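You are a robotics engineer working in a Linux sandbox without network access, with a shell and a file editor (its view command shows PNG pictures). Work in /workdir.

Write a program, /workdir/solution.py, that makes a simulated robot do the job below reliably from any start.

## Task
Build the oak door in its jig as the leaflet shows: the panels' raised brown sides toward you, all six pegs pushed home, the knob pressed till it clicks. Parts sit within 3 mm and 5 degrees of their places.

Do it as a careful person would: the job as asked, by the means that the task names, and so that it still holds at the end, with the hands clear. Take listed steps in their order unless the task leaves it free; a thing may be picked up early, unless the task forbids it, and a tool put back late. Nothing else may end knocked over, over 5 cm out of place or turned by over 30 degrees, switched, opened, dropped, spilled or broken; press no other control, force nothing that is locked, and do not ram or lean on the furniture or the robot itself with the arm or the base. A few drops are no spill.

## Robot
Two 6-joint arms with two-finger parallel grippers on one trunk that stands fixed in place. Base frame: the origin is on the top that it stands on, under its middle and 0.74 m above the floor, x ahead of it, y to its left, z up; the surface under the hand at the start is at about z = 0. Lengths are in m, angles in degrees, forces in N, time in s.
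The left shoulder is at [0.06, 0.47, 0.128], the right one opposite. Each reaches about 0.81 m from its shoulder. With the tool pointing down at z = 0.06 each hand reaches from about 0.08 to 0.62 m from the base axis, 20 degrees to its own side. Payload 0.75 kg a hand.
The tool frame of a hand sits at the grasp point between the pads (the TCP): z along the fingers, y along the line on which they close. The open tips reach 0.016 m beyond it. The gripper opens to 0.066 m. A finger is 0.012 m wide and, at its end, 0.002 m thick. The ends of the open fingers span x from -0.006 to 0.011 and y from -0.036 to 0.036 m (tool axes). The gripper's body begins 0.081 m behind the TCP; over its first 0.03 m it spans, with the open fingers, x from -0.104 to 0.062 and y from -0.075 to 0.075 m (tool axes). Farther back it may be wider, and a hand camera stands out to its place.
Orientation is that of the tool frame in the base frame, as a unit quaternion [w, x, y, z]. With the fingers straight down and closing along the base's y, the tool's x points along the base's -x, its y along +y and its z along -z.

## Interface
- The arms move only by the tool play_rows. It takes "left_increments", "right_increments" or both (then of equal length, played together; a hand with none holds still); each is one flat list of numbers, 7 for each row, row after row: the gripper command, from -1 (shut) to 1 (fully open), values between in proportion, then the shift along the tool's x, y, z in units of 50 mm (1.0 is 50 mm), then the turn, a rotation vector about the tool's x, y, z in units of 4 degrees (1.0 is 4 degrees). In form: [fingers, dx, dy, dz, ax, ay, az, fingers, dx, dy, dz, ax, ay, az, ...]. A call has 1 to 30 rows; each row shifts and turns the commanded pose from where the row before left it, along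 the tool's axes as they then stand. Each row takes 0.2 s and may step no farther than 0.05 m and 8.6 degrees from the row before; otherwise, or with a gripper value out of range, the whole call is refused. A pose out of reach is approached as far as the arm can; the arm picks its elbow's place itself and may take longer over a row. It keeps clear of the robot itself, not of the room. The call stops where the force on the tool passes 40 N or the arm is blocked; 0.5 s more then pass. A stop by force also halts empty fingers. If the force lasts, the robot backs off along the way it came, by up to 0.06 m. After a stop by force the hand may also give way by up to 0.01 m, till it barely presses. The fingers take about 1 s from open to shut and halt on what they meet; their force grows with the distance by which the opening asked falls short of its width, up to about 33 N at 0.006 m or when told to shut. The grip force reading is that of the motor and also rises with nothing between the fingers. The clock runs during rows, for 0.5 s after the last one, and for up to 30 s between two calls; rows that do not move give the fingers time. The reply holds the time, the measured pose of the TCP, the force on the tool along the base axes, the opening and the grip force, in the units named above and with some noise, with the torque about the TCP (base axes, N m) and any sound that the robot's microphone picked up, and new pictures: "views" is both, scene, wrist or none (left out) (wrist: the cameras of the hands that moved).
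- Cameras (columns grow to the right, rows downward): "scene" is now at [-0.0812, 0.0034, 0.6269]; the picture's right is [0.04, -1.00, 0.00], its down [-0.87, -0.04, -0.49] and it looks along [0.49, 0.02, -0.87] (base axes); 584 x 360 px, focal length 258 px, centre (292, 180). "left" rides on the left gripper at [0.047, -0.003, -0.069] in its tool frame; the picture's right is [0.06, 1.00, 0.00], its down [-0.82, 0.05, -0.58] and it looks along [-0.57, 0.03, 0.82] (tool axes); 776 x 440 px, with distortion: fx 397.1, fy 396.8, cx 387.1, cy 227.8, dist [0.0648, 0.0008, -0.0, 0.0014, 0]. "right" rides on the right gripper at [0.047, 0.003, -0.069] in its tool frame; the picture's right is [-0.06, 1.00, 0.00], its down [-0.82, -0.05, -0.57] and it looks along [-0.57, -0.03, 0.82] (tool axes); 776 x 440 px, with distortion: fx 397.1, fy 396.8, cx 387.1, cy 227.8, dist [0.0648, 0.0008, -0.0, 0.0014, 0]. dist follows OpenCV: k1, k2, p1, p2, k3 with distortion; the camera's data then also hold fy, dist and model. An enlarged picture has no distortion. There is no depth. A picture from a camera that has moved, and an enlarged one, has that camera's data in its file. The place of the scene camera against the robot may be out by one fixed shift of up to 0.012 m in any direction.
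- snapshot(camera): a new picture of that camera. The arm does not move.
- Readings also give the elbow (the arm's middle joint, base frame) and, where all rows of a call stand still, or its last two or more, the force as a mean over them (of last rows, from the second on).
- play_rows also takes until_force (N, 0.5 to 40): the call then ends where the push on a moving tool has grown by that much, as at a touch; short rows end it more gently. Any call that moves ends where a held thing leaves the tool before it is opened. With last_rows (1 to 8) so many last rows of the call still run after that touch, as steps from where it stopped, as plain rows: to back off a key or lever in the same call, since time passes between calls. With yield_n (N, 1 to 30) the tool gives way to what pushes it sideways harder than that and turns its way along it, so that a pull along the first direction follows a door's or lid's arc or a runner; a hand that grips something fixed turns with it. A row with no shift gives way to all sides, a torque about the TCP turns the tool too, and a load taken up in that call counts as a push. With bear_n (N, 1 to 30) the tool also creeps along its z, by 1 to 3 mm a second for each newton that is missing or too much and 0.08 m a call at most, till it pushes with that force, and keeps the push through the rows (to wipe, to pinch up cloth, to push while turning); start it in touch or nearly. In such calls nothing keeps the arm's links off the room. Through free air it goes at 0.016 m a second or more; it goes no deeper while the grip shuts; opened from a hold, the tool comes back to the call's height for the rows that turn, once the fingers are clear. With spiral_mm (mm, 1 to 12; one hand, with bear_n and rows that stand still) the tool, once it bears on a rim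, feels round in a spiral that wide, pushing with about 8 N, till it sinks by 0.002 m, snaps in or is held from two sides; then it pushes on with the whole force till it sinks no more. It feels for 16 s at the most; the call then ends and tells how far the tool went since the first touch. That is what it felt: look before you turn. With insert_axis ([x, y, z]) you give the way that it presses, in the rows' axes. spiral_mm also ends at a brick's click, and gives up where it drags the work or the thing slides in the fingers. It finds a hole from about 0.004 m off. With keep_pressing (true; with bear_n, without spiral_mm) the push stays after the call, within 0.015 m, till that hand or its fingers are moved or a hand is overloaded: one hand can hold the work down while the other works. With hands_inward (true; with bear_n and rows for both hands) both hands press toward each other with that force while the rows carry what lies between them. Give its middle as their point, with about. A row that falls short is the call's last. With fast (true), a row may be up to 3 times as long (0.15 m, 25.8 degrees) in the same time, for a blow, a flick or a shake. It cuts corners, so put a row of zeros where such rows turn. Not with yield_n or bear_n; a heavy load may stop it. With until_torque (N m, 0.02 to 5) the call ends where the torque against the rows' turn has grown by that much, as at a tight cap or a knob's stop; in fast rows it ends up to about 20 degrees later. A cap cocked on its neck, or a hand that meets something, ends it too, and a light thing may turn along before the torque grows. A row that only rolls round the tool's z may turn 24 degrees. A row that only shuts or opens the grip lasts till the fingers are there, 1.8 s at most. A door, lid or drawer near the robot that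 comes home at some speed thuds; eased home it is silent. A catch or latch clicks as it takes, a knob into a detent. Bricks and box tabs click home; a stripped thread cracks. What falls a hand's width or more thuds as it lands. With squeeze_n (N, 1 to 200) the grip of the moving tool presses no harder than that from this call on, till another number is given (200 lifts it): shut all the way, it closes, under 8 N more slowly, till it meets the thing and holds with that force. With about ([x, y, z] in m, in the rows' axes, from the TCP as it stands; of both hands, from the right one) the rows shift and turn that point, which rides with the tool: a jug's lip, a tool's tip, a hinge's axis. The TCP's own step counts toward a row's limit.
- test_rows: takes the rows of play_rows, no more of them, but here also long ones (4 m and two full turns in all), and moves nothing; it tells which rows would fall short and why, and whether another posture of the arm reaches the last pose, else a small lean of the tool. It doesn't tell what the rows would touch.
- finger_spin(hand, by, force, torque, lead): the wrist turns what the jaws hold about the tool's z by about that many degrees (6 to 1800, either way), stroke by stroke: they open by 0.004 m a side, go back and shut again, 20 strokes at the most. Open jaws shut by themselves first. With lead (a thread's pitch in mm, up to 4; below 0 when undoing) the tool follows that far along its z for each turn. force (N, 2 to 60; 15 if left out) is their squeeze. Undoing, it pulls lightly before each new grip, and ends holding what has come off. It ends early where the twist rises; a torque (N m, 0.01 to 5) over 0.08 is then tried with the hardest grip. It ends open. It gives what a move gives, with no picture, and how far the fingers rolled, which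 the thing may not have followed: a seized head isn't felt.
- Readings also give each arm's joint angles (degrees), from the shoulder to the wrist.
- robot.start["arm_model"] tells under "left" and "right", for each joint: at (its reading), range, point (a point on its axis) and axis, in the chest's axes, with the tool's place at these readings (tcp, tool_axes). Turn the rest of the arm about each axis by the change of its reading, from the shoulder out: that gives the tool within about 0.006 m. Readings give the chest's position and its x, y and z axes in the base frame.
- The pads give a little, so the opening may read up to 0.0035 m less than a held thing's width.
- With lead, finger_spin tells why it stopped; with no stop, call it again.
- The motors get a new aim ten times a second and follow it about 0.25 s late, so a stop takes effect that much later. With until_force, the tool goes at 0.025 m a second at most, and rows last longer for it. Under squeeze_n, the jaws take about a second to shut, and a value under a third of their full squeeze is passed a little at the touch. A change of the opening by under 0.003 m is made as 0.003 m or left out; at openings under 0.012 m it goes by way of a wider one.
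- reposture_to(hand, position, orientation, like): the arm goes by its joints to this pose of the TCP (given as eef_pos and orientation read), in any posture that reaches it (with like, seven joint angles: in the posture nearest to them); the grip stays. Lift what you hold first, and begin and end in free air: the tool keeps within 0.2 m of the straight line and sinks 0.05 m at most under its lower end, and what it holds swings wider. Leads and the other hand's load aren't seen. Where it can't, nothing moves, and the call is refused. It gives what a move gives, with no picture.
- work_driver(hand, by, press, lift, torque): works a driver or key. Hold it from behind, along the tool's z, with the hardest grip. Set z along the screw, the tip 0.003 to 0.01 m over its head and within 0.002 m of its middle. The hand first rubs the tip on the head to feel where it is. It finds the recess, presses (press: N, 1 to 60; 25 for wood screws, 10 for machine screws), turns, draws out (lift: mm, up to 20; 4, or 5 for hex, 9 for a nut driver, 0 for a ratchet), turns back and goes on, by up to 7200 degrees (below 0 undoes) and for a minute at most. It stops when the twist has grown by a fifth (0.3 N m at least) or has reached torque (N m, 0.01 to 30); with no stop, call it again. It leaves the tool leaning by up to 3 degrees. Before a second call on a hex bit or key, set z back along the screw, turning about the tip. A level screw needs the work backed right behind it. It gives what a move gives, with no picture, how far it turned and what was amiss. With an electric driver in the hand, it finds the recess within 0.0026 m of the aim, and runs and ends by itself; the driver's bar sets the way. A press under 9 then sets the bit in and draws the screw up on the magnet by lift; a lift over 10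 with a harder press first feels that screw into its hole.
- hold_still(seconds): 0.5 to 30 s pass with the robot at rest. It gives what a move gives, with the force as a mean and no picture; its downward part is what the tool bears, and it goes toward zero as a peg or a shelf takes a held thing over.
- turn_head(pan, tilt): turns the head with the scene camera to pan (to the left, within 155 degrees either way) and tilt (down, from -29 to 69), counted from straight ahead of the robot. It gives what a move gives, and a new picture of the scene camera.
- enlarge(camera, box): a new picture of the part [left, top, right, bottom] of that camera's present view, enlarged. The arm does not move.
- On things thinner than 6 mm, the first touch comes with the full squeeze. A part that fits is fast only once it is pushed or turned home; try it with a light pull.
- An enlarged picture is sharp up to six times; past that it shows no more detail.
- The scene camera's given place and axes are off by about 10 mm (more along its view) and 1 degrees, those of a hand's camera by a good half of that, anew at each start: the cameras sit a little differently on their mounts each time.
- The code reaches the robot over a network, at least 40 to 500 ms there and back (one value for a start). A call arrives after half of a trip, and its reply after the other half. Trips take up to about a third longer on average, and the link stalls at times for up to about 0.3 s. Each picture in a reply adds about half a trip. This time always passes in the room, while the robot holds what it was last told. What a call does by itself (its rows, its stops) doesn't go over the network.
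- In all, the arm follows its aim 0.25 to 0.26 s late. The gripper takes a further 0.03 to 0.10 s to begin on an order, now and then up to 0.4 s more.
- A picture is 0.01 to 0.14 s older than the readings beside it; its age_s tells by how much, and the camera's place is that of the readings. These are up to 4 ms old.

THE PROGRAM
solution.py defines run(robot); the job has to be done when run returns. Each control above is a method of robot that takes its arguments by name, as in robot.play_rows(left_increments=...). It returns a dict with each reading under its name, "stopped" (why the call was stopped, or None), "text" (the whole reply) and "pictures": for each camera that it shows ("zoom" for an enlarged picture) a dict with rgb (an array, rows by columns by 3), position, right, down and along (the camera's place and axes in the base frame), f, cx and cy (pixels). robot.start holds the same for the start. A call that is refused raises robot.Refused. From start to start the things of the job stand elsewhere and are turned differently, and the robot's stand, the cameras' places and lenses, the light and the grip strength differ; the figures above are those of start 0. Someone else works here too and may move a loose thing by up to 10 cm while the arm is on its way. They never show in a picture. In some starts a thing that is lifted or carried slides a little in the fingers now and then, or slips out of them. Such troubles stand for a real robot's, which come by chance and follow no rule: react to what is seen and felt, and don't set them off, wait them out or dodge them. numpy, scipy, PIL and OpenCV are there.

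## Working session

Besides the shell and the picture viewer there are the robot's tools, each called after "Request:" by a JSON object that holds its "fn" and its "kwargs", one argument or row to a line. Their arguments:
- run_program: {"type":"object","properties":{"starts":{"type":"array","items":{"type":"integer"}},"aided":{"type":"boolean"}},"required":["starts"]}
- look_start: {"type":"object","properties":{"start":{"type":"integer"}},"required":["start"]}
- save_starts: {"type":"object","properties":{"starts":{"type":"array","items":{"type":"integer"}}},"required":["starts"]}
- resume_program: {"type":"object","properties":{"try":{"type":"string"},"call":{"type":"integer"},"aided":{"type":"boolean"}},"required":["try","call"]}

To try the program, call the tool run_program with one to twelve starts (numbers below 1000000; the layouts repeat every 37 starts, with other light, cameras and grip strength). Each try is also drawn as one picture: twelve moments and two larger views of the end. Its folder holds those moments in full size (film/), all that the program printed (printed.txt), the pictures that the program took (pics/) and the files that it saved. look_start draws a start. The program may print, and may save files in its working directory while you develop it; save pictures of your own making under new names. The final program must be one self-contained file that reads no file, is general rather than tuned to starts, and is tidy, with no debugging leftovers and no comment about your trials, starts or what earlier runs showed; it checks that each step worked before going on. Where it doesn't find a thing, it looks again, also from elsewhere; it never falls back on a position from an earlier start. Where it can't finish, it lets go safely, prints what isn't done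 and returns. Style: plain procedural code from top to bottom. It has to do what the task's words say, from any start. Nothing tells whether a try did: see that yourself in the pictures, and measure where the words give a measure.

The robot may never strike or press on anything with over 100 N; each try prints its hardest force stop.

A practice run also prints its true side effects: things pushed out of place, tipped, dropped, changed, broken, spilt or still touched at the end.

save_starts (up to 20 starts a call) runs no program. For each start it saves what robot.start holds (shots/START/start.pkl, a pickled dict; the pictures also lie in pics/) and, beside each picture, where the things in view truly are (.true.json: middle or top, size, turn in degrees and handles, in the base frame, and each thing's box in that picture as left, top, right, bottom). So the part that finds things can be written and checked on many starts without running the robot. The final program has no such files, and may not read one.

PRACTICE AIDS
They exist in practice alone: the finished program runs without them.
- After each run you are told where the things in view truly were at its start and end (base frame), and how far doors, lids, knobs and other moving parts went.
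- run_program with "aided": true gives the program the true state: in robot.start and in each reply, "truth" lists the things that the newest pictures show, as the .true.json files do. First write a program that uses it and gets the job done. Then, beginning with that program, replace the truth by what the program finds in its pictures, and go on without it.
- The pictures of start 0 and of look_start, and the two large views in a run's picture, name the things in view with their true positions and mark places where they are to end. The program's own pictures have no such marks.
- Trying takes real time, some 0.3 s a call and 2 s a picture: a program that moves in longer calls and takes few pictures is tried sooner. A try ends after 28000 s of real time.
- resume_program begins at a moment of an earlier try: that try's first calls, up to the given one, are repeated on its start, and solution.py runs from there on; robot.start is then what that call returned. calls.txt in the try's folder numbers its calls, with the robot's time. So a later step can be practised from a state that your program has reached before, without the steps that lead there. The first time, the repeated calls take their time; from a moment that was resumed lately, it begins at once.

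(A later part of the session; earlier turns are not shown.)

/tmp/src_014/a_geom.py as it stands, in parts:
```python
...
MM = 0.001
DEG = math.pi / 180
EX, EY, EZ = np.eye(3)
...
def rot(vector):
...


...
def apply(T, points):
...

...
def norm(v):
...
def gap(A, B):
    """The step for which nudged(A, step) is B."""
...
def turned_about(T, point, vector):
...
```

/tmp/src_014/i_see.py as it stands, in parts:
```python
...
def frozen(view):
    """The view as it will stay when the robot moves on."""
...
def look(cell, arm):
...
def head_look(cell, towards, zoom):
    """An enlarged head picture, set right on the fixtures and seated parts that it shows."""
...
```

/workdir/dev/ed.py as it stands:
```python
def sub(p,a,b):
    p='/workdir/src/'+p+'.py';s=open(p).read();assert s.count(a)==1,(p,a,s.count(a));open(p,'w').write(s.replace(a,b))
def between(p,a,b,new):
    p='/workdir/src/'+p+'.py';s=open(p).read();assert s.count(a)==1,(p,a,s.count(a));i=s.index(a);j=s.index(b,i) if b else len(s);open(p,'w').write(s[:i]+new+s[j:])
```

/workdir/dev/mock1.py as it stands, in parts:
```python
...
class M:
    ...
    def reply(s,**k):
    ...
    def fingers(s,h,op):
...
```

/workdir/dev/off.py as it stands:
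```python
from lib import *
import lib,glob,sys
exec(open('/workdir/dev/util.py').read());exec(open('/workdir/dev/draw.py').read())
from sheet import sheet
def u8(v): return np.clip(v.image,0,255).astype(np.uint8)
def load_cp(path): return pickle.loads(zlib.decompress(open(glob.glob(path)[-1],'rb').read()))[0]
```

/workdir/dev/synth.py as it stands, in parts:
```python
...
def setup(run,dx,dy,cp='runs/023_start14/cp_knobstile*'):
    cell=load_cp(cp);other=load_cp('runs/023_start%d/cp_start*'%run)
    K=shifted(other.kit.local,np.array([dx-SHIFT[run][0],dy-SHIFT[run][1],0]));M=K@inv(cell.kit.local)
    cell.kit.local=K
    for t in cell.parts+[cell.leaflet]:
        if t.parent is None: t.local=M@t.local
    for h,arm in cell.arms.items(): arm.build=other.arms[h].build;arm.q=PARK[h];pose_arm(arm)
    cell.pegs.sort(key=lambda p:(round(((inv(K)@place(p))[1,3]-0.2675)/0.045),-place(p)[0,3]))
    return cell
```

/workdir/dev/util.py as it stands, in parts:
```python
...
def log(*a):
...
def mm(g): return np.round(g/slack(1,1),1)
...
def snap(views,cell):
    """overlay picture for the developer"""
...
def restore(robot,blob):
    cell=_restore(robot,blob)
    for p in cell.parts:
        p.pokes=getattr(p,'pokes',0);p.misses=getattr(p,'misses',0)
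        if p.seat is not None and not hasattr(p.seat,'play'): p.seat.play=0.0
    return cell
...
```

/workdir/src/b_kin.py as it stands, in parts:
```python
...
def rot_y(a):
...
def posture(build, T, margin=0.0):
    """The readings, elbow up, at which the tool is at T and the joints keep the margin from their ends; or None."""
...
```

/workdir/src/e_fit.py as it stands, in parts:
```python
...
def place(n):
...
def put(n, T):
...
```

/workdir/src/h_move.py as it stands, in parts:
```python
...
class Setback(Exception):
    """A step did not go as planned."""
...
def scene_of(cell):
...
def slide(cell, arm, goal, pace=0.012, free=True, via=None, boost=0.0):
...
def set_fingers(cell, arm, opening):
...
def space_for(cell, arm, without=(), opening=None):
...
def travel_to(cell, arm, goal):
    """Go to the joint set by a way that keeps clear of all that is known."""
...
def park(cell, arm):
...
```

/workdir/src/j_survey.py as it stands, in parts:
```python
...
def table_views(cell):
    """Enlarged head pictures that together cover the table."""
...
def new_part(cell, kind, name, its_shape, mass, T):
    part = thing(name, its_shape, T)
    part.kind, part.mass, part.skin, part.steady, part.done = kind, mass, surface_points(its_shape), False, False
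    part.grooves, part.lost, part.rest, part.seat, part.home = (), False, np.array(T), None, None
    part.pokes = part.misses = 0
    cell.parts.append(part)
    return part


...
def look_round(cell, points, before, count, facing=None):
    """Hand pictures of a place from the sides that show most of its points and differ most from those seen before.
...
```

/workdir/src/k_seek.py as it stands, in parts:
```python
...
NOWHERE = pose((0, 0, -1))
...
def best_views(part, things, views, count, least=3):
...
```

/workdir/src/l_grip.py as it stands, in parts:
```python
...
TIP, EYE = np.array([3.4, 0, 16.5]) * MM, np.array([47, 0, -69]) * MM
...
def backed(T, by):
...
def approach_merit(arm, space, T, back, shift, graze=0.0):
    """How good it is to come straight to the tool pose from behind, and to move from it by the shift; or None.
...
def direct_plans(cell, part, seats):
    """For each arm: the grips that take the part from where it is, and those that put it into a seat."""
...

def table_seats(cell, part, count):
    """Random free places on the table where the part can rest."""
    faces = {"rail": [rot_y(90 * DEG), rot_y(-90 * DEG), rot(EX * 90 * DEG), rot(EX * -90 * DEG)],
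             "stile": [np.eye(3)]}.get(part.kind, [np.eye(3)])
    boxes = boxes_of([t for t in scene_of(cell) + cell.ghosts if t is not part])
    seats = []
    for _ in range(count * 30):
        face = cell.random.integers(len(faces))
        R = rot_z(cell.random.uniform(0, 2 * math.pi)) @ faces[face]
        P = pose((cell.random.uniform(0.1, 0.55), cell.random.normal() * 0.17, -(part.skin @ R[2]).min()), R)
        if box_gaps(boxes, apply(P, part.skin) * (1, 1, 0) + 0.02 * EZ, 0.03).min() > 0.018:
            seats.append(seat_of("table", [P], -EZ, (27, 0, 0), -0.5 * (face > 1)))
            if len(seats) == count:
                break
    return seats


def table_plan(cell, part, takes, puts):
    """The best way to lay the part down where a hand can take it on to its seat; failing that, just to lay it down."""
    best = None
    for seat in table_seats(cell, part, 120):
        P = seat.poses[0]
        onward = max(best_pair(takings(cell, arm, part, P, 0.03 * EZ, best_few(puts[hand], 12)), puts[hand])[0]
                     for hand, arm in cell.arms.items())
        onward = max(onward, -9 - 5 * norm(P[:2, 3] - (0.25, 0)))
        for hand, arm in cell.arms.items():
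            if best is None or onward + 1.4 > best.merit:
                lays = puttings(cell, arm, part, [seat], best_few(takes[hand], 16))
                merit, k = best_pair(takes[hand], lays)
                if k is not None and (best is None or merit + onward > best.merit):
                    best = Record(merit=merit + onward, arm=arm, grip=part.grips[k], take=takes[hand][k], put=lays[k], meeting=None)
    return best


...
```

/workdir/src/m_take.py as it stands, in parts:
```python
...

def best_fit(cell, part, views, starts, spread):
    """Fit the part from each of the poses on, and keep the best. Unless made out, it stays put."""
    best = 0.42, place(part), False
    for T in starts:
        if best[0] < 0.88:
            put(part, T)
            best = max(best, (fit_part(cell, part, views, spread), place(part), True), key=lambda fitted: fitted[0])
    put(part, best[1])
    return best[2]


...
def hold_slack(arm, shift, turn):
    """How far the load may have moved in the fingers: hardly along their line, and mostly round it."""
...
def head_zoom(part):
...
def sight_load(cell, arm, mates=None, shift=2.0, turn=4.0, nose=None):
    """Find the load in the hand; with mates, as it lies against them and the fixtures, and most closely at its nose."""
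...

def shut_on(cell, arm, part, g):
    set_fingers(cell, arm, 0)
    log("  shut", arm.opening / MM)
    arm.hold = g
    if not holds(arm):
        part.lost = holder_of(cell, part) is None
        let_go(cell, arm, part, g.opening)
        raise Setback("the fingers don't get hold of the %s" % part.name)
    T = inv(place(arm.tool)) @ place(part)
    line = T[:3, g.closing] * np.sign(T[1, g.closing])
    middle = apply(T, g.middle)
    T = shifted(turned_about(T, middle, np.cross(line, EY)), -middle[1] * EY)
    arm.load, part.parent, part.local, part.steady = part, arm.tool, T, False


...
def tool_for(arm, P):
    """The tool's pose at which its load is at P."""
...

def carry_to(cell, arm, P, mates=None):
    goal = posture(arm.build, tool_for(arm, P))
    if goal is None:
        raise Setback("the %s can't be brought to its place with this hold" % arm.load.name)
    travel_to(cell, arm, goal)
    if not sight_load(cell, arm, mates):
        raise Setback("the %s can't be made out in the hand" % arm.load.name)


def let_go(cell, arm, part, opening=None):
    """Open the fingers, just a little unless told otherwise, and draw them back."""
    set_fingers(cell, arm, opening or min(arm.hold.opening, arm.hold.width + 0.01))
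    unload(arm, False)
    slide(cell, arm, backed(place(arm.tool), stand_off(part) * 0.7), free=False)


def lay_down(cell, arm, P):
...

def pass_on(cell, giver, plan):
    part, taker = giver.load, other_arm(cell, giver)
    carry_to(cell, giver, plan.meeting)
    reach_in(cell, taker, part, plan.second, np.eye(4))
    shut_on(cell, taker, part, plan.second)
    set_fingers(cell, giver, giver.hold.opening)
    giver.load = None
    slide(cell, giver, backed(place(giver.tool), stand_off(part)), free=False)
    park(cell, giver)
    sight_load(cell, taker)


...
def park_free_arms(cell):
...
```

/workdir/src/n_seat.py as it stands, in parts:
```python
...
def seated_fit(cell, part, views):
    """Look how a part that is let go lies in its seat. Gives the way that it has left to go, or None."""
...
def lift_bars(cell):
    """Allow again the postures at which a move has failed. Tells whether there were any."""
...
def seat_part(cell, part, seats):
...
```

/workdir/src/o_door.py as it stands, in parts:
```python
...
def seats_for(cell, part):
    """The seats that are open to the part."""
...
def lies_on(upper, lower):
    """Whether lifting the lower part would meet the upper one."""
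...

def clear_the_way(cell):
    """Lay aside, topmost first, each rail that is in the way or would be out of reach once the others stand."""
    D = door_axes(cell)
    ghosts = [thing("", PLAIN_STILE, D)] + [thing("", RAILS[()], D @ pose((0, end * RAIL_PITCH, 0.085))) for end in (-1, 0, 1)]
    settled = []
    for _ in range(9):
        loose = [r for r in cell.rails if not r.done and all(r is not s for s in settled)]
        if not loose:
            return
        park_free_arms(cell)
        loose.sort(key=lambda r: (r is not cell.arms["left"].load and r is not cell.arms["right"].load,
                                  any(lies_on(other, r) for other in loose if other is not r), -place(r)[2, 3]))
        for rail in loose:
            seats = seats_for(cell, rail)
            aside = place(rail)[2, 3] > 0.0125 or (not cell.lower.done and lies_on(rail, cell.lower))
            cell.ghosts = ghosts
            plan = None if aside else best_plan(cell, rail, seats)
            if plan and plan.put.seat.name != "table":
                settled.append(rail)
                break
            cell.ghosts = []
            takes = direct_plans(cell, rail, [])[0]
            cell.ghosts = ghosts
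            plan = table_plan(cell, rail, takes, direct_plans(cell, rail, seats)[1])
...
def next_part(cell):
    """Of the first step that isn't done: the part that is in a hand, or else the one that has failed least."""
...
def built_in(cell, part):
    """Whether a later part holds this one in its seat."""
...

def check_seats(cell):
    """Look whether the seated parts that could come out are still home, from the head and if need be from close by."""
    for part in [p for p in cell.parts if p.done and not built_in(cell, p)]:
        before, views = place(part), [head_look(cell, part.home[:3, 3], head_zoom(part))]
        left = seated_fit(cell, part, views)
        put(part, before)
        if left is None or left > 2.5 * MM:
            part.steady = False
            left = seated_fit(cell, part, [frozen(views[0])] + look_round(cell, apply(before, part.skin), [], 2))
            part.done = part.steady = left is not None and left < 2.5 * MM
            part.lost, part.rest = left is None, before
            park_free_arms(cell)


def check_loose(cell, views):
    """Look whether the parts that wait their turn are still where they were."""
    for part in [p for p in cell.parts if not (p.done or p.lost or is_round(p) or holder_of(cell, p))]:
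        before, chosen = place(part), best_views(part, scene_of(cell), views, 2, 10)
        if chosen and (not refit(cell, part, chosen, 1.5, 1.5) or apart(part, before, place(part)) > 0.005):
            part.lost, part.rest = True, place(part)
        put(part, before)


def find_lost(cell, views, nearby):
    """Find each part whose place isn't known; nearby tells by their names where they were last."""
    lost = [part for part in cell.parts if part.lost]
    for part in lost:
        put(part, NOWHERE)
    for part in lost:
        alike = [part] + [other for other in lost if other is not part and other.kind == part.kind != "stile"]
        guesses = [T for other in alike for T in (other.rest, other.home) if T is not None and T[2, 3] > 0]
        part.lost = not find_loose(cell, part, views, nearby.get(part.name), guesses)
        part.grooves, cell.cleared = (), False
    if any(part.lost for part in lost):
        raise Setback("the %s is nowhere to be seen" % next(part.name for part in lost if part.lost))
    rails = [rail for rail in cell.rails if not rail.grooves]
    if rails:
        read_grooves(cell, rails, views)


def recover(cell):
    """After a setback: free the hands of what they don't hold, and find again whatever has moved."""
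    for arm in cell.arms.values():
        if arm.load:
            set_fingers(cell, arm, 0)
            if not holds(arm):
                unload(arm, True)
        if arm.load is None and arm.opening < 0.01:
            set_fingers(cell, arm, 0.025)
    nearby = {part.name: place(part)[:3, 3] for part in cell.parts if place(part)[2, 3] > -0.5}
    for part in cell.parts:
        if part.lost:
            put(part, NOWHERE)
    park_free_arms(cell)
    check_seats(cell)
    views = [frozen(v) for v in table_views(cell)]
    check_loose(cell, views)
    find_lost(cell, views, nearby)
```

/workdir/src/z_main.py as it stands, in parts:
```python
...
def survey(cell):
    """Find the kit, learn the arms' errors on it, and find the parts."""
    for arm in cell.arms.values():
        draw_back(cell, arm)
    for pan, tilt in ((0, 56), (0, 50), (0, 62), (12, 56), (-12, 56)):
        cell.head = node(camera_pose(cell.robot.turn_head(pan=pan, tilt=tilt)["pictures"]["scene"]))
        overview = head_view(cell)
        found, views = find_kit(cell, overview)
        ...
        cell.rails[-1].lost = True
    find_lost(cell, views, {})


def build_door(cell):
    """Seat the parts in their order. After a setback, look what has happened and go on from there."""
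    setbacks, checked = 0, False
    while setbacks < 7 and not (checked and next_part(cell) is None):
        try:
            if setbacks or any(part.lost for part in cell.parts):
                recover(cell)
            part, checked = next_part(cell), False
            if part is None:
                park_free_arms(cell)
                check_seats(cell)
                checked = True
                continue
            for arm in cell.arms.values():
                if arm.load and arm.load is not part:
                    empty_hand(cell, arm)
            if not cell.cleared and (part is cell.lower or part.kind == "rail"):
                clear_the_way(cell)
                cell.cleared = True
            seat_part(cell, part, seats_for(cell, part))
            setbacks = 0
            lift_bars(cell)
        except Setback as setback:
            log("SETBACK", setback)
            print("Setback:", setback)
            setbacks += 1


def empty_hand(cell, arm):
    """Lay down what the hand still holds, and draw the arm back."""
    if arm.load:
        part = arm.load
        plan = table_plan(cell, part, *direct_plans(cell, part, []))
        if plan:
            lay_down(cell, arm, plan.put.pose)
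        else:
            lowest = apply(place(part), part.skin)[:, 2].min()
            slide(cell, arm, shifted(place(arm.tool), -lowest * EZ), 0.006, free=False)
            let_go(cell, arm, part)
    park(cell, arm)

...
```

```bash
cd /workdir; awk -F/ '$1>=308 && $1<=322' runs/016_start16/log.txt | cut -c1-170 | tail -8; echo; awk -F/ '$1>=250 && $1<=262' runs/016_start3/log.txt | cut -c1-170 | tail -8; echo; for r in 023_start14 023_start23 024_start2 024_start6 027_start6; do echo $r; grep -E "PLAN|left the tool" runs/$r/log.txt | awk '{print $1, $2, $3, $4, $5, $6}' | head -14 | tr '\n' ';' | cut -c1-600; echo; done; awk -F/ '$1>=190 && $1<=250' runs/014_start14/log.txt | grep -E "STOP|shut|PLAN|HEARD" | cut -c1-200
```

```text
308/575   fit panel 1 0.83 0.77 233 [-1 -1.1 0.9 0.1 -0.4 0.2] sd [0.3 1.1 0.7 1.1 0.3 0.1]
312/580   fit panel 1 0.81 0.76 270 [0.2 0.2 -0.5 0 -0.3 0.2] sd [0.2 0.5 0.3 0.7 0.2 0.1]
316/585   fit panel 1 0.79 0.73 325 [-0.5 -0 0.6 -0 0.6 -0] sd [0.2 0.6 0.3 0.6 0.1 0.1]
316/585   at grip [1 0.5 -0.6 -0.9 -0.1 0.2]
318/592   shut 17.8
318/592 SETBACK the panel 1 is not between the fingers
320/595    STOP stopped in row 7 (left hand): the force on the tool passed its limit at 40 N (the readings are from after the stop) (hand on the other arm); the commanded
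321/596 SETBACK the left arm was stopped: stopped in row 7 (left hand): the force on the tool passed its limit at 40 N (the readings are from after the stop) (hand on the

253/491   fit panel 1 0.89 0.61 279 [0 0.3 0.1 -0.4 -0.1 -0] sd [0.2 0.5 0.3 0.6 0.2 0.1]
255/494   fit panel 1 0.92 0.27 306 [-0 -0.2 0.1 0.5 0 0] sd [0.2 0.7 0.3 0.6 0.1 0.1]
255/494   at grip [-1.3 -0.6 -0.3 0.5 -0.2 -0.2]
257/496   shut 13.7
258/500    STOP stopped in row 14 (right hand): the held thing left the tool; the commanded pose is now the measured one
259/501 SETBACK the right arm was stopped: stopped in row 14 (right hand): the held thing left the tool; the commanded pose is now the measured one

023_start14
54/150 PLAN plain stile right jig;95/214 PLAN rail 1 right mortise;106/233 STOP stopped in row 8;107/234 SETBACK the right arm was;117/241 PLAN rail 1 right mortise;156/311 PLAN rail 2 right mortise;206/391 PLAN rail 3 right mortise;244/459 PLAN panel 1 right bay;293/540 PLAN panel 2 right bay;341/618 PLAN knob stile left table;365/671 PLAN knob stile right top;403/730 PLAN peg 1 right hole;456/827 PLAN peg 2 left hole;496/892 PLAN peg 3 left hole;

023_start23
70/222 PLAN rail 1 right table;81/243 STOP stopped in row 8;82/244 SETBACK the right arm was;137/440 PLAN rail 1 right table;161/484 PLAN plain stile right jig;203/548 PLAN rail 1 right mortise;245/614 PLAN rail 2 right mortise;288/684 PLAN rail 3 right mortise;329/764 PLAN panel 1 right bay;381/851 PLAN panel 2 right bay;443/947 PLAN knob stile left table;471/1016 PLAN knob stile right top;483/1038 STOP stopped in row 7;484/1039 SETBACK the right arm was;

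024_start2
48/162 PLAN rail 1 right table;72/218 PLAN rail 3 right table;95/289 PLAN plain stile left jig;151/379 PLAN rail 1 right mortise;191/451 PLAN rail 2 right mortise;203/475 STOP stopped in row 8;204/476 SETBACK the right arm was;225/528 PLAN rail 2 right mortise;269/611 PLAN rail 3 right table;292/667 PLAN rail 3 left mortise;337/743 PLAN panel 1 right bay;406/875 PLAN panel 2 right bay;458/968 PLAN knob stile left top;495/1026 PLAN peg 1 left hole;

024_start6
60/215 PLAN rail 1 right table;82/268 PLAN rail 1 left table;96/299 STOP stopped in row 11;97/300 SETBACK the left arm was;117/345 PLAN plain stile left jig;157/433 PLAN rail 1 right mortise;

027_start6
56/211 PLAN rail 1 right table;78/271 PLAN rail 1 left table;103/334 PLAN rail 1 left table;128/400 PLAN rail 1 left table;150/454 PLAN rail 1 left table;176/522 PLAN rail 1 left table;201/584 PLAN rail 1 left table;225/647 PLAN rail 1 left table;248/710 PLAN rail 1 left table;273/769 PLAN plain stile left jig;314/828 PLAN rail 1 left mortise;360/906 PLAN rail 2 right mortise;405/988 PLAN rail 3 right table;428/1054 PLAN rail 3 right table;

192/335   shut 44.3
193/337    STOP stopped in row 9 (right hand): the held thing left the tool; the commanded pose is now the measured one
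208/368 PLAN rail 1 right mortise False 4.2 grip 1 [0 0 -45] tool z [0.87 0.03 -0.5]
216/383   shut 44.3
220/389    STOP stopped in row 12 (right hand): the held thing left the tool; the commanded pose is now the measured one
235/420 PLAN rail 1 right mortise False 4.2 grip 1 [0 0 -45] tool z [0.87 0.03 -0.5]
243/435   shut 44.3
247/441    STOP stopped in row 8 (right hand): the held thing left the tool; the commanded pose is now the measured one
```

```bash
cd /workdir/dev; python3 - <<'E'
from ed import *
sub('l_grip','''def table_seats(cell, part, count):
    """Random free places on the table where the part can rest."""
    faces = {"rail": [rot_y(90 * DEG), rot_y(-90 * DEG), rot(EX * 90 * DEG), rot(EX * -90 * DEG)],
             "stile": [np.eye(3)]}.get(part.kind, [np.eye(3)])
    boxes''','''def table_seats(cell, part, count, faces, room):
    """Random places on the table, with that much room round them, for the part turned to one of the faces."""
    boxes''')
sub('l_grip','''0.02 * EZ, 0.03).min() > 0.018:''','''0.02 * EZ, 0.05).min() > room:''')
sub('l_grip','''    best = None
    for seat in table_seats(cell, part, 120):''','''    faces = [rot(axis * side * 90 * DEG) for axis in (EY, EX) for side in (1, -1)] if part.kind == "rail" else [np.eye(3)]
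    best = None
    for seat in table_seats(cell, part, 120, faces, 0.018):''')
E
cd /workdir; grep -n "0.02 \* EZ, 0.0" src/l_grip.py
```

```text
244:        if box_gaps(boxes, apply(P, part.skin) * (1, 1, 0) + 0.02 * EZ, 0.05).min() > room:
```

```bash
cd /workdir/dev; python3 - <<'E'
from ed import *
sub('m_take','''def best_fit(cell, part, views, starts, spread):
    """Fit the part from each of the poses on, and keep the best. Unless made out, it stays put."""
    best = 0.42, place(part), False''','''def best_fit(cell, part, views, starts, spread, least=0.42):
    """Fit the part from each of the poses on, and keep the best. Unless made out, it stays put."""
    best = least, place(part), False''')
sub('m_take','''def shut_on(cell''','''def search_hand(cell, arm):
    """Find a load that has swung far round in the fingers."""
    part, T = arm.load, place(arm.load)
    views = [look(cell, arm), head_look(cell, place(arm.tool)[:3, 3], head_zoom(part))]
    starts = [turned_about(T, apply(T, arm.hold.middle), place(arm.tool)[:3, 1] * side * angle * DEG)
              for angle in range(15, 130, 15) for side in (-1, 1)]
    seen = best_fit(cell, part, views, starts, hold_slack(arm, 3, 8), 0.6)
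    snap(views, cell)
    log("SEARCH hand", seen, mm(gap(T, place(part))))
    return seen


def shut_on(cell''')
between('m_take','def carry_to','def let_go','''def carry_to(cell, arm, P, mates=None):
    part, before = arm.load, arm.load.local
    goal = posture(arm.build, tool_for(arm, P))
    if goal is None:
        raise Setback("the %s can't be brought to its place with this hold" % part.name)
    travel_to(cell, arm, goal)
    if not sight_load(cell, arm, mates):
        raise Setback("the %s can't be made out in the hand" % part.name)
    if norm(gap(before, part.local)[3:]) > 12 * DEG:
        raise Setback("the %s has turned in the fingers" % part.name)


''')
sub('m_take','''def pass_on(cell''','''def set_down(cell, arm):
    """Put the load on a wide free piece of the table however it hangs in the fingers, and leave it to be found again."""
    part, space, choices = arm.load, space_for(cell, arm, opening=arm.hold.opening), []
    for room in (0.02, 0.045):
        for seat in table_seats(cell, part, 40, [rot_y(math.pi) @ part.local[:3, :3]], room):
            T = tool_for(arm, seat.poses[0])
            T[2, 3] = max(T[2, 3] + 0.003, TIP[2] + 0.005)
            merit = approach_merit(arm, space, T, 0.04, 0.04 * EZ)
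            if merit is not None:
                choices.append((merit + room / 0.02 - 3 * norm(T[:2, 3] - (0.25, 0)), T))
    if not choices:
        raise Setback("there is no free place for the %s" % part.name)
    T = max(choices, key=lambda choice: choice[0])[1]
    log("PLAN set down", part.name, T[:3, 3] / MM)
    travel_to(cell, arm, posture(arm.build, backed(T, 0.04)))
    try:
        slide(cell, arm, backed(T, -0.002), 0.004, free=False)
    finally:
        let_go(cell, arm, part, arm.hold.opening)
        part.lost = True


def pass_on(cell''')
sub('o_door','''            aside = place(rail)[2, 3] > 0.0125 or (not cell.lower.done and lies_on(rail, cell.lower))
''','''            aside = not rests_on_table(rail) or (not cell.lower.done and lies_on(rail, cell.lower))
''')
sub('o_door','''def clear_the_way''','''def rests_on_table(rail):
    """Whether the rail lies flat on the table, or stands on its edge there."""
    T = place(rail)
    return T[2, 3] < (0.025 if abs(T[2, 1]) > 0.99 else 0.0125)


def clear_the_way''')
between('o_door','def check_seats','def check_loose','''def leeway(part):
    """How far from home a seated part may be."""
    return (1.8 if part.kind == "peg" and part.pokes < 3 else 2.5) * MM


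def check_seats(cell):
    """Look whether the seated parts that could come out are still home, from the head and if need be from close by."""
    for part in [p for p in cell.parts if p.done and not built_in(cell, p)]:
        before, views = place(part), [head_look(cell, part.home[:3, 3], head_zoom(part))]
        left = seated_fit(cell, part, views)
        put(part, before)
        if left is None or left > leeway(part):
            part.steady = False
            views = [frozen(views[0])] + look_round(cell, apply(before, part.skin), [], 2)
            if best_views(part, scene_of(cell), views, 1, 7):
                left = seated_fit(cell, part, views)
                part.done = left is not None and left < leeway(part)
                part.lost, part.rest = left is None, before
            part.steady = part.done
            park_free_arms(cell)


''')
sub('o_door','''    """After a setback: free the hands of what they don't hold, and find again whatever has moved."""
''','''    """After a setback: make sure of what the hands hold, and find again whatever has moved."""
''')
sub('o_door','''            set_fingers(cell, arm, 0.025)
    nearby = {part.name: place(part)[:3, 3] for part in cell.parts if place(part)[2, 3] > -0.5}
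    for part in cell.parts:
        if part.lost:
            put(part, NOWHERE)
    park_free_arms(cell)
    check_seats(cell)
    views = [frozen(v) for v in table_views(cell)]
    check_loose(cell, views)
    find_lost(cell, views, nearby)''','''            set_fingers(cell, arm, 0.025)
    for arm in sorted(cell.arms.values(), key=lambda arm: arm.load is not None):
        park(cell, arm)
        if arm.load and not (sight_load(cell, arm) or search_hand(cell, arm)):
            set_down(cell, arm)
            park(cell, arm)
    check_seats(cell)
    views = [frozen(v) for v in table_views(cell)]
    check_loose(cell, views)
    find_lost(cell, views)''')
sub('o_door','''def find_lost(cell, views, nearby):
    """Find each part whose place isn't known; nearby tells by their names where they were last."""
    lost = [part for part in cell.parts if part.lost]
    for part in lost:
        put(part, NOWHERE)
''','''def find_lost(cell, views):
    """Find each part whose place isn't known."""
    lost = [part for part in cell.parts if part.lost]
    for part in lost:
        part.last = place(part)[:3, 3] if place(part)[2, 3] > -0.5 else part.last
        put(part, NOWHERE)
''')
sub('o_door','nearby.get(part.name)','part.last')
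sub('z_main','find_lost(cell, views, {})','find_lost(cell, views)')
sub('j_survey','''part.grooves, part.lost, part.rest, part.seat, part.home = (), False, np.array(T), None, None''','''part.grooves, part.lost, part.rest, part.last, part.seat, part.home = (), False, np.array(T), None, None, None''')
E
cd /workdir; grep -n "def scene_of" -A3 src/h_move.py; grep -n "NOWHERE" src/*.py | cut -c1-150
```

```text
59:def scene_of(cell):
60-    return cell.fixtures + cell.parts + cell.frame + ([cell.leaflet] if cell.leaflet else [])
61-
62-
src/k_seek.py:6:NOWHERE = pose((0, 0, -1))
src/k_seek.py:251:        put(part, NOWHERE)
src/o_door.py:146:        put(part, NOWHERE)
src/z_main.py:29:        cell.rails.append(new_part(cell, "rail", "rail %d" % (k + 1), RAILS[()], 0.07, NOWHERE))
```

```bash
cd /workdir/dev; python3 - <<'E'
from ed import *
sub('o_door','''def find_lost(cell, views):
    """Find each part whose place isn't known."""
    lost = [part for part in cell.parts if part.lost]
    for part in lost:
        part.last = place(part)[:3, 3] if place(part)[2, 3] > -0.5 else part.last
        put(part, NOWHERE)
''','''def forget_lost(cell):
    """Take the parts whose place isn't known out of the model, noting where they were last. Gives them."""
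    lost = [part for part in cell.parts if part.lost]
    for part in lost:
        part.last = place(part)[:3, 3] if place(part)[2, 3] > -0.5 else part.last
        put(part, NOWHERE)
    return lost


def find_lost(cell, views):
    """Find each part whose place isn't known."""
    lost = forget_lost(cell)
''')
sub('o_door','''    for arm in sorted(cell.arms.values(), key=lambda arm: arm.load is not None):
''','''    forget_lost(cell)
    for arm in sorted(cell.arms.values(), key=lambda arm: arm.load is not None):
''')
between('z_main','def build_door','def run','''def build_door(cell):
    """Seat the parts in their order. After a setback, look what has happened and go on from there."""
    setbacks, checked = 0, False
    while setbacks < 7:
        try:
            if setbacks or any(part.lost for part in cell.parts):
                recover(cell)
            part = next_part(cell)
            if not checked and (part is None or part is cell.knob):
                park_free_arms(cell)
                check_seats(cell)
                checked = True
                continue
            if part is None:
                return
            checked = False
            for arm in cell.arms.values():
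                if arm.load and arm.load is not part:
                    empty_hand(cell, arm)
            if not cell.cleared and (part is cell.lower or part.kind == "rail"):
                clear_the_way(cell)
                cell.cleared = True
            seat_part(cell, part, seats_for(cell, part))
            setbacks = 0
            lift_bars(cell)
        except Setback as setback:
            log("SETBACK", setback)
            print("Setback:", setback)
            setbacks += 1


def empty_hand(cell, arm):
    """Lay down what the hand still holds, and draw the arm back."""
    if arm.load:
        plan = table_plan(cell, arm.load, *direct_plans(cell, arm.load, []))
        if plan:
            lay_down(cell, arm, plan.put.pose)
        else:
            set_down(cell, arm)
    park(cell, arm)


''')
sub('util.py'.replace('util.py','../dev/util'),"p.pokes=getattr(p,'pokes',0);","p.last=getattr(p,'last',None);p.pokes=getattr(p,'pokes',0);") if False else None
E
cd /workdir; sed -i "s/p.pokes=getattr(p,'pokes',0);/p.last=getattr(p,'last',None);p.pokes=getattr(p,'pokes',0);/" dev/util.py; ./py 560 dev/pegplan.py '[(0,0.05),(0,0)]' '(14,24,16,4,23)'
```

```text
multiprocessing.pool.RemoteTraceback: 
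"""
Traceback (most recent call last):
  File "/workdir/dev/pegplan.py", line 13, in job
    part=next_part(cell);t=time.time();tags.clear()
  File "/workdir/src/o_door.py", line 100, in next_part
    return min(waiting, key=lambda part: (holder_of(cell, part) is None, part.misses))
  File "/workdir/src/o_door.py", line 100, in <lambda>
    return min(waiting, key=lambda part: (holder_of(cell, part) is None, part.misses))
                                                                         ^^^^^^^^^^^
AttributeError: 'types.SimpleNamespace' object has no attribute 'misses'
"""

The above exception was the direct cause of the following exception:

Traceback (most recent call last):
  File "/workdir/dev/pegplan.py", line 28, in <module>
    for a,o in p.imap(job,[(r,dx,dy) for dx,dy in eval(sys.argv[1]) for r in eval(sys.argv[2])]): print(a,*o,flush=True)
               ~~~~~~^^^^^^^^^^^^^^^^^^^^^^^^^^^^^^^^^^^^^^^^^^^^^^^^^^^^^^^^^^^^^^^^^^^^^^^^^^^
AttributeError: 'types.SimpleNamespace' object has no attribute 'misses'
```

```bash
cd /workdir; sed -i "s/    cell.kit.local=K/    cell.kit.local=K\n    for p in cell.parts: p.misses=0;p.last=None/" dev/synth.py; time ./py 560 dev/pegplan.py '[(0,0.05),(0,0)]' '(14,24,16,4,23)' 2>&1 | tail -12
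```

```text
(14, 0, 0.05) llo-1(0.1,0.3) lup-1(0.3,0.6) lup+0(0.5,0.5) llo+0(-0.2,0.5) D-0.1/-16 lup+1(-0.1,0.2) D-0.3/-16 Tllo+1(0.5,0.5) lup-1(0.5,-0.7)
(24, 0, 0.05) llo-1(0.1,0.3) lup-1(0.3,0.6) lup+0(0.5,0.5) llo+0(-0.0,0.5) D0.0/-10 Tllo+1(0.5,0.5) D-0.5/-16 Tlup+1(0.4,0.5) lup-1(0.6,-0.8)
(16, 0, 0.05) llo-1(0.1,0.3) lup-1(0.4,0.5) lup+0(0.5,0.5) llo+0(0.1,0.5) lup+1(0.0,0.5) D-0.3/-16 Tllo+1(0.5,0.5) lup-1(0.5,-0.8)
(4, 0, 0.05) llo-1(0.1,0.3) lup-1(0.3,0.5) lup+0(0.5,0.5) llo+0(0.0,0.4) D-0.2/-10 Tllo+1(0.5,0.5) D-0.4/-16 Tlup+1(0.4,0.5) lup-1(0.6,-0.8)
(23, 0, 0.05) llo-1(0.1,0.3) lup-1(0.3,0.6) lup+0(0.5,0.5) llo+0(-0.8,0.4) D-0.2/-16 Tllo+1(0.5,0.5) D-0.3/-16 Tlup+1(0.4,0.5) lup-1(0.4,-0.6)
(14, 0, 0) lup-1(0.1,0.4) llo-1(0.6,0.1) lup+0(0.5,0.5) llo+0(0.3,0.5) llo+1(-0.1,0.5) D0.0/-10 lup+1(-0.1,0.2) Tlup-1(0.6,0.6)
(24, 0, 0) lup-1(0.1,0.4) llo-1(0.6,-0.0) lup+0(0.5,0.5) llo+0(0.4,0.5) llo+1(0.0,0.5) D0.0/-10 lup+1(-0.1,0.2) Tlup-1(0.6,0.6)
(16, 0, 0) lup-1(0.1,0.4) llo-1(0.6,-0.1) lup+0(0.5,0.4) llo+0(0.4,0.5) llo+1(0.0,0.5) lup+1(0.1,0.5) Tlup-1(0.6,0.6)
(4, 0, 0) lup-1(0.1,0.4) llo-1(0.6,0.0) lup+0(0.5,0.5) llo+0(0.4,0.5) llo+1(0.0,0.5) D-0.1/-10 lup+1(-0.1,0.2) Tlup-1(0.6,0.6)
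(23, 0, 0) lup-1(0.1,0.4) llo-1(0.6,0.1) lup+0(0.5,0.5) llo+0(0.4,0.5) llo+1(-0.2,0.4) D-0.2/-16 Tlup+1(0.5,0.5) Tlup-1(0.6,0.6)
real	6m6.290s
user	11m5.615s
sys	0m0.323s
```

```bash
cd /workdir; cat dev/mock1.py; wc -l dev/mock*.py; cat build.py; cat dev/resume.py
```

```text
# kinematic mock with ray-cast pictures
import pickle,json,sys,numpy as np,time,os
g={};exec(open('/workdir/solution.py').read(),g);globals().update(g);SAG*=0;GIVE*=0
class M:
    class Refused(Exception): pass
    def __init__(s,n):
        s.start=pickle.load(open(f'/workdir/shots/{n}/start.pkl','rb'));tr=s.start['truth']=json.load(open(f'/workdir/shots/{n}/pics/000_scene.true.json'))['things']
        s.c=new_cell(s);s.T={h:read_pose(s.start,h) for h in HANDS};s.op={h:OPEN for h in HANDS};s.t=0;s.calls=0
        k=np.array([t for t in tr if t['name']=='door knob'][0]['centre'])-(0.006,0.403,0.029);k[2]=0
        s.c.kit=node(pose(k));s.c.fixtures=[thing(n,sh,pose(k+at)) for n,(sh,at) in FIXTURES.items()];fill_racks(s.c);s.c.leaflet=thing('l',LEAFLET,pose(k+(0.32,-0.06,0)))
        for i,t in enumerate([t for t in tr if 'rail' in t['name'] and 'stand' not in t['name']]):
            new_part(s.c,'rail','r',RAILS[(-1,1) if 'double' in t['name'] else (1,)],.07,pose((*t['centre'][:2],.0095),rot_z(t['yaw']*DEG)@rot_y(90*DEG)))
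        s.held={};s.cmd=dict(s.T)
        s.H=frame((-0.074,0,0.634),(-0.83,0,-0.558),(0.558,0,-0.83))
    def reply(s,**k):
        r=dict(s.start,stopped=None,text='',time=s.t,**k);s.calls+=1
        for h in HANDS:
            q=posture(IDEAL[h],s.T[h],-1);T,P,_=chain(IDEAL[h],q);x,y,z,w=Rotation.from_matrix(T[:3,:3]).as_quat()
            r.update({h+'_eef_pos':T[:3,3],h+'_orientation':[w,x,y,z],h+'_joint angles':np.insert(q*MIRROR[h]/DEG,2,0),h+'_elbow':P[2],h+'_opening':s.op[h]})
        take_readings(s.c,r)
        if getattr(s,'out',None) and any(s.op[h]<1e-4 and norm(apply(s.T[h],TIP)-place(s.out)[:3,3])<.022 for h in HANDS): put(s.out,shifted(place(s.out),(.005,0,0)));s.out=None
        if norm(place(s.c.knob)[:3,3]-apply(s.c.kit.local,(-.0095,-.08,.207)))<.003 and s.c.knob.parent: r['text']='heard: snap'
        return r
    def play_rows(s,views=None,**k):
        for h in HANDS:
            if h+'_increments' in k:
                R=np.reshape(k[h+'_increments'],(-1,7));assert 0<len(R)<=30;s.t+=0.5+0.2*len(R)
                for r in R:
                    assert norm(r[1:4])<=1 and norm(r[4:])*4<=8.6
                    s.T[h]=s.cmd[h]=s.cmd[h]@pose(r[1:4]*0.05,rot(r[4:]*4*DEG))
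                    if h in s.held and is_round(s.held[h]):
                        p=apply(inv(s.c.kit.local),(s.T[h]@s.held[h].local)[:3,3])
                        if abs(p[1])<.18 and -.0095<p[0]<.05 and p[2]<.22: s.T[h]=shifted(s.T[h],(-.0095-p[0],0,0))
                    s.fingers(h,(r[0]+1)/2*OPEN)
        return s.reply()
    def fingers(s,h,op):
        if h in s.held and op>s.op[h]:
            s.reply();p=s.held.pop(h)
            if p.parent is s.c.arms[h].tool: attach(p,None)
            if p.kind=='peg' and abs(place(p)[1,3]-s.c.kit.local[1,3]-.157)<.01 and place(p)[2,3]>.15: put(p,shifted(place(p),(-.005,0,0)));s.out=p
        if h not in s.held and op<1e-4<s.op[h]:
            s.reply();tip=apply(s.T[h],TIP-(0,0,.004))
            for p in s.c.parts:
                o=apply(inv(place(p)),tip)
                if np.all((o>p.shape.low-.001)&(o<p.shape.high+.001)):
                    s.held[h]=p;attach(p,s.c.arms[h].tool);s.op[h]=np.ptp(apply(p.local,p.skin)[:,1]) if p.kind in('peg','knob') else (p.shape.high-p.shape.low)[np.abs(p.local[1,:3]).argmax()];break
        if h not in s.held: s.op[h]=op
    def reposture_to(s,hand,position,orientation,like):
        s.T[hand]=s.cmd[hand]=read_pose({hand+'_eef_pos':position,hand+'_orientation':orientation},hand);return s.reply()
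    def turn_head(s,pan,tilt): return s.reply(pictures={'scene':s.enlarge('scene',[0,0,584,360])['pictures']['zoom']})
    def snapshot(s,camera): return s.reply()
    def enlarge(s,camera,box):
        p=s.start['pictures'][camera];H,W=p['rgb'].shape[:2];z=W/(box[2]-box[0]);C=s.H if camera=='scene' else place(s.c.arms[camera].camera)
        p=dict(position=C[:3,3],right=C[:3,0],down=C[:3,1],along=C[:3,2],f=p['f']*z,cx=(W/2-box[0])*z,cy=(H/2-box[1])*z)
        v=Record(camera=node(C),f=p['f']/2,centre=np.array([p['cx'],p['cy']])/2-.5)
        px=np.array(np.meshgrid(np.arange(W//2),np.arange(H//2))).reshape(2,-1).T
        _,m,n,_=cast(C[:3,3],rays_through(v,px),scene_of(s.c)+robot_of(s.c))
        p['rgb']=cv2.resize((np.exp(COLOUR[m])*(0.68+0.32*n[:,2:]*np.where(n[:,2:]>0,1,.5))).reshape(H//2,W//2,3),(W,H)).astype(np.uint8)
        return {'pictures':{'zoom':p}}
os.makedirs('/tmp/m',exist_ok=True);os.chdir('/tmp/m')
for n in sys.argv[1:]:
    os.system('rm -f /tmp/m/*');g['LOGF'].clear()
    open('log.txt','w');t=time.time();m=M(int(n));g['run'](m);print(n,m.calls,round(m.t),round(time.time()-t));print(open('log.txt').read()[-700:])
  12 dev/mock0.py
  63 dev/mock1.py
  75 total
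import sys,glob
parts=[open(f).read() for f in sorted(glob.glob('/workdir/src/*.py'))]
for f in sys.argv[1:]: parts.append('\n'+open(f).read())
open('/workdir/solution.py','w').write(''.join(parts).rstrip()+'\n')
import sys,glob,base64,subprocess
f=glob.glob(f'/workdir/runs/{sys.argv[1]}/cp_*_{sys.argv[2]}.bin')[0]
open('/tmp/state.py','w').write('STATE=%r\n'%base64.b64encode(open(f,'rb').read()).decode())
subprocess.run(['python3','/workdir/build.py','/workdir/dev/util.py','/tmp/state.py']+sys.argv[3:]);print(f)
```

```bash
cd /workdir; python3 - <<'E'
s=open('dev/mock1.py').read()
s=s.replace("""        return s.reply()
    def fingers""","""                if h in s.held and len(R)>12 and s.held[h].kind in s.faults and s.T[h][2,3]>0.06:
                    p=s.held[h];p.local=turned_about(p.local,TIP-(0,0,.004),EY*s.faults.pop(p.kind)*DEG)
        return s.reply()
    def fingers""")
s=s.replace("s.held={};","s.held={};s.faults=eval(os.environ.get('FAULT','{}'));")
s=s.replace("os.makedirs('/tmp/m',exist_ok=True);os.chdir('/tmp/m')","D=os.environ.get('MD','/tmp/m');os.makedirs(D,exist_ok=True);os.chdir(D)").replace("'rm -f /tmp/m/*'","'rm -f %s/*'%D")
open('dev/mock1.py','w').write(s)
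E
python3 build.py dev/util.py dev/exp1.py; (FAULT='{"rail":35,"peg":90}' MD=/tmp/m2 ./py 1500 dev/mock1.py 3 > /tmp/m2.out 2>&1 &) ; ./py 570 dev/mock1.py 24 2>&1 | tail -5; grep -E "SETB|SEARCH|PLAN|CRASH" /tmp/m2/log.txt | cut -c1-120
```

```text
828/1042   fit knob 0.05 0.07 81 [1.7 0 0.4 0 0.3 -0] sd [1.1 0.8 0.6 0 1.6 1.9]
828/1042   fit knob 0.01 0.04 72 [-0.3 0 -0.1 0 -0.1 -0.1] sd [1.5 0.8 0.8 0 1.9 2]
828/1042  seated knob True [-0.8 -0.3 0.1 -0 -1 0.2]
828/1042 END

71/102 PLAN plain stile left jig False 3.17 grip 0 [0 0 5] tool z [0 -0.5 -0.87]
116/143 PLAN rail 1 right mortise False 3.19 grip 1 [0 0 -15] tool z [0.87 0 -0.5]
137/176 SETBACK the rail 1 can't be made out in the hand
146/188 SEARCH hand True [6.1 -0.9 7 6.1 34.5 0.1]
153/188 PLAN set down rail 1 [163.01 19.5 84.11]
164/215 SETBACK the rail 1 has moved
182/230 PLAN rail 1 left table False 2.89 grip 1 [0 0 0] tool z [0 0 -1]
211/274 PLAN rail 1 left mortise False 3.72 grip 1 [0 0 -15] tool z [0.87 0 -0.5]
254/322 PLAN rail 2 right mortise False 3.67 grip 1 [0 0 0] tool z [1 0 0]
298/378 PLAN rail 3 right table False 2.78 grip 1 [0 0 0] tool z [0 0 -1]
326/416 PLAN rail 3 left mortise False 3.84 grip 1 [0 0 0] tool z [1 0 0]
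369/465 PLAN panel 1 right bay True 0.69 grip 0 [-1.9 0 35] tool z [-0 0.9 -0.44]
449/563 PLAN panel 2 right bay False 3.23 grip 0 [-1.9 0 35] tool z [-0 0.41 -0.91]
502/627 PLAN knob stile left top False 3.14 grip 0 [0 0 5] tool z [0 -0.5 -0.87]
548/670 PLAN peg 1 left hole False 3.47 grip 1 [-10 0 0] tool z [0.54 -0.81 0.22]
567/704 SETBACK the peg 1 can't be made out in the hand
576/718 SEARCH hand True [0.6 0.2 14.3 -15.6 88.5 0.1]
583/718 PLAN peg 1 left table False 3.27 grip 1 [-10 0 0] tool z [-0.56 -0.62 -0.55]
597/746 PLAN peg 1 right hole False 3.74 grip 1 [-10 0 0] tool z [0.29 0 -0.96]
638/797 PLAN peg 2 left hole False 4.04 grip 1 [-10 0 0] tool z [0.75 -0.46 -0.46]
```

```bash
cd /workdir/dev; python3 - <<'E'
from ed import *
sub('m_take','''    for room in (0.02, 0.045):
        for seat in table_seats(cell, part, 40, [rot_y(math.pi) @ part.local[:3, :3]], room):''','''    faces = [rot_y(angle * DEG) @ part.local[:3, :3] for angle in range(120, 241, 15)]
    for room in (0.02, 0.045):
        for seat in table_seats(cell, part, 150, faces, room):''')
sub('m_take','''choices.append((merit + room / 0.02 - 3 * norm(T[:2, 3] - (0.25, 0)), T))''','''choices.append((merit + room / 0.02 - 3 * norm(T[:2, 3] - (0.25, 0)) - seat.poses[0][2, 3] / 0.015, T))''')
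sub('m_take','''"""Put the load on a wide free piece of the table however it hangs in the fingers, and leave it to be found again."""''','''"""Put the load on a free piece of the table, as flat as its hold allows, and leave it to be found again."""''')
E
cd /workdir; sleep 120; grep -E "SETB|CRASH|END" /tmp/m2/log.txt | cut -c1-120; ./py 200 - <<'E'
from off import *
cell=load_cp('runs/027_start22/cp_setback_961*')
lib.travel_to=lambda c,a,q:print('travel',q/DEG);lib.slide=lambda *a,**k:print(np.round(a[2],3));lib.let_go=lambda *a:None
arm=cell.arms['left'];t=time.time();set_down(cell,arm);print(time.time()-t)
E
python3 build.py dev/util.py dev/exp1.py
```

```text
137/176 SETBACK the rail 1 can't be made out in the hand
164/215 SETBACK the rail 1 has moved
567/704 SETBACK the peg 1 can't be made out in the hand
travel [-78.8625  32.5695  75.7836  14.4983  57.9524 132.4868]
[[ 0.763 -0.613  0.204  0.219]
 [-0.592 -0.79  -0.159 -0.049]
 [ 0.259 -0.    -0.966  0.022]
 [ 0.     0.     0.     1.   ]]
0.608875036239624
```

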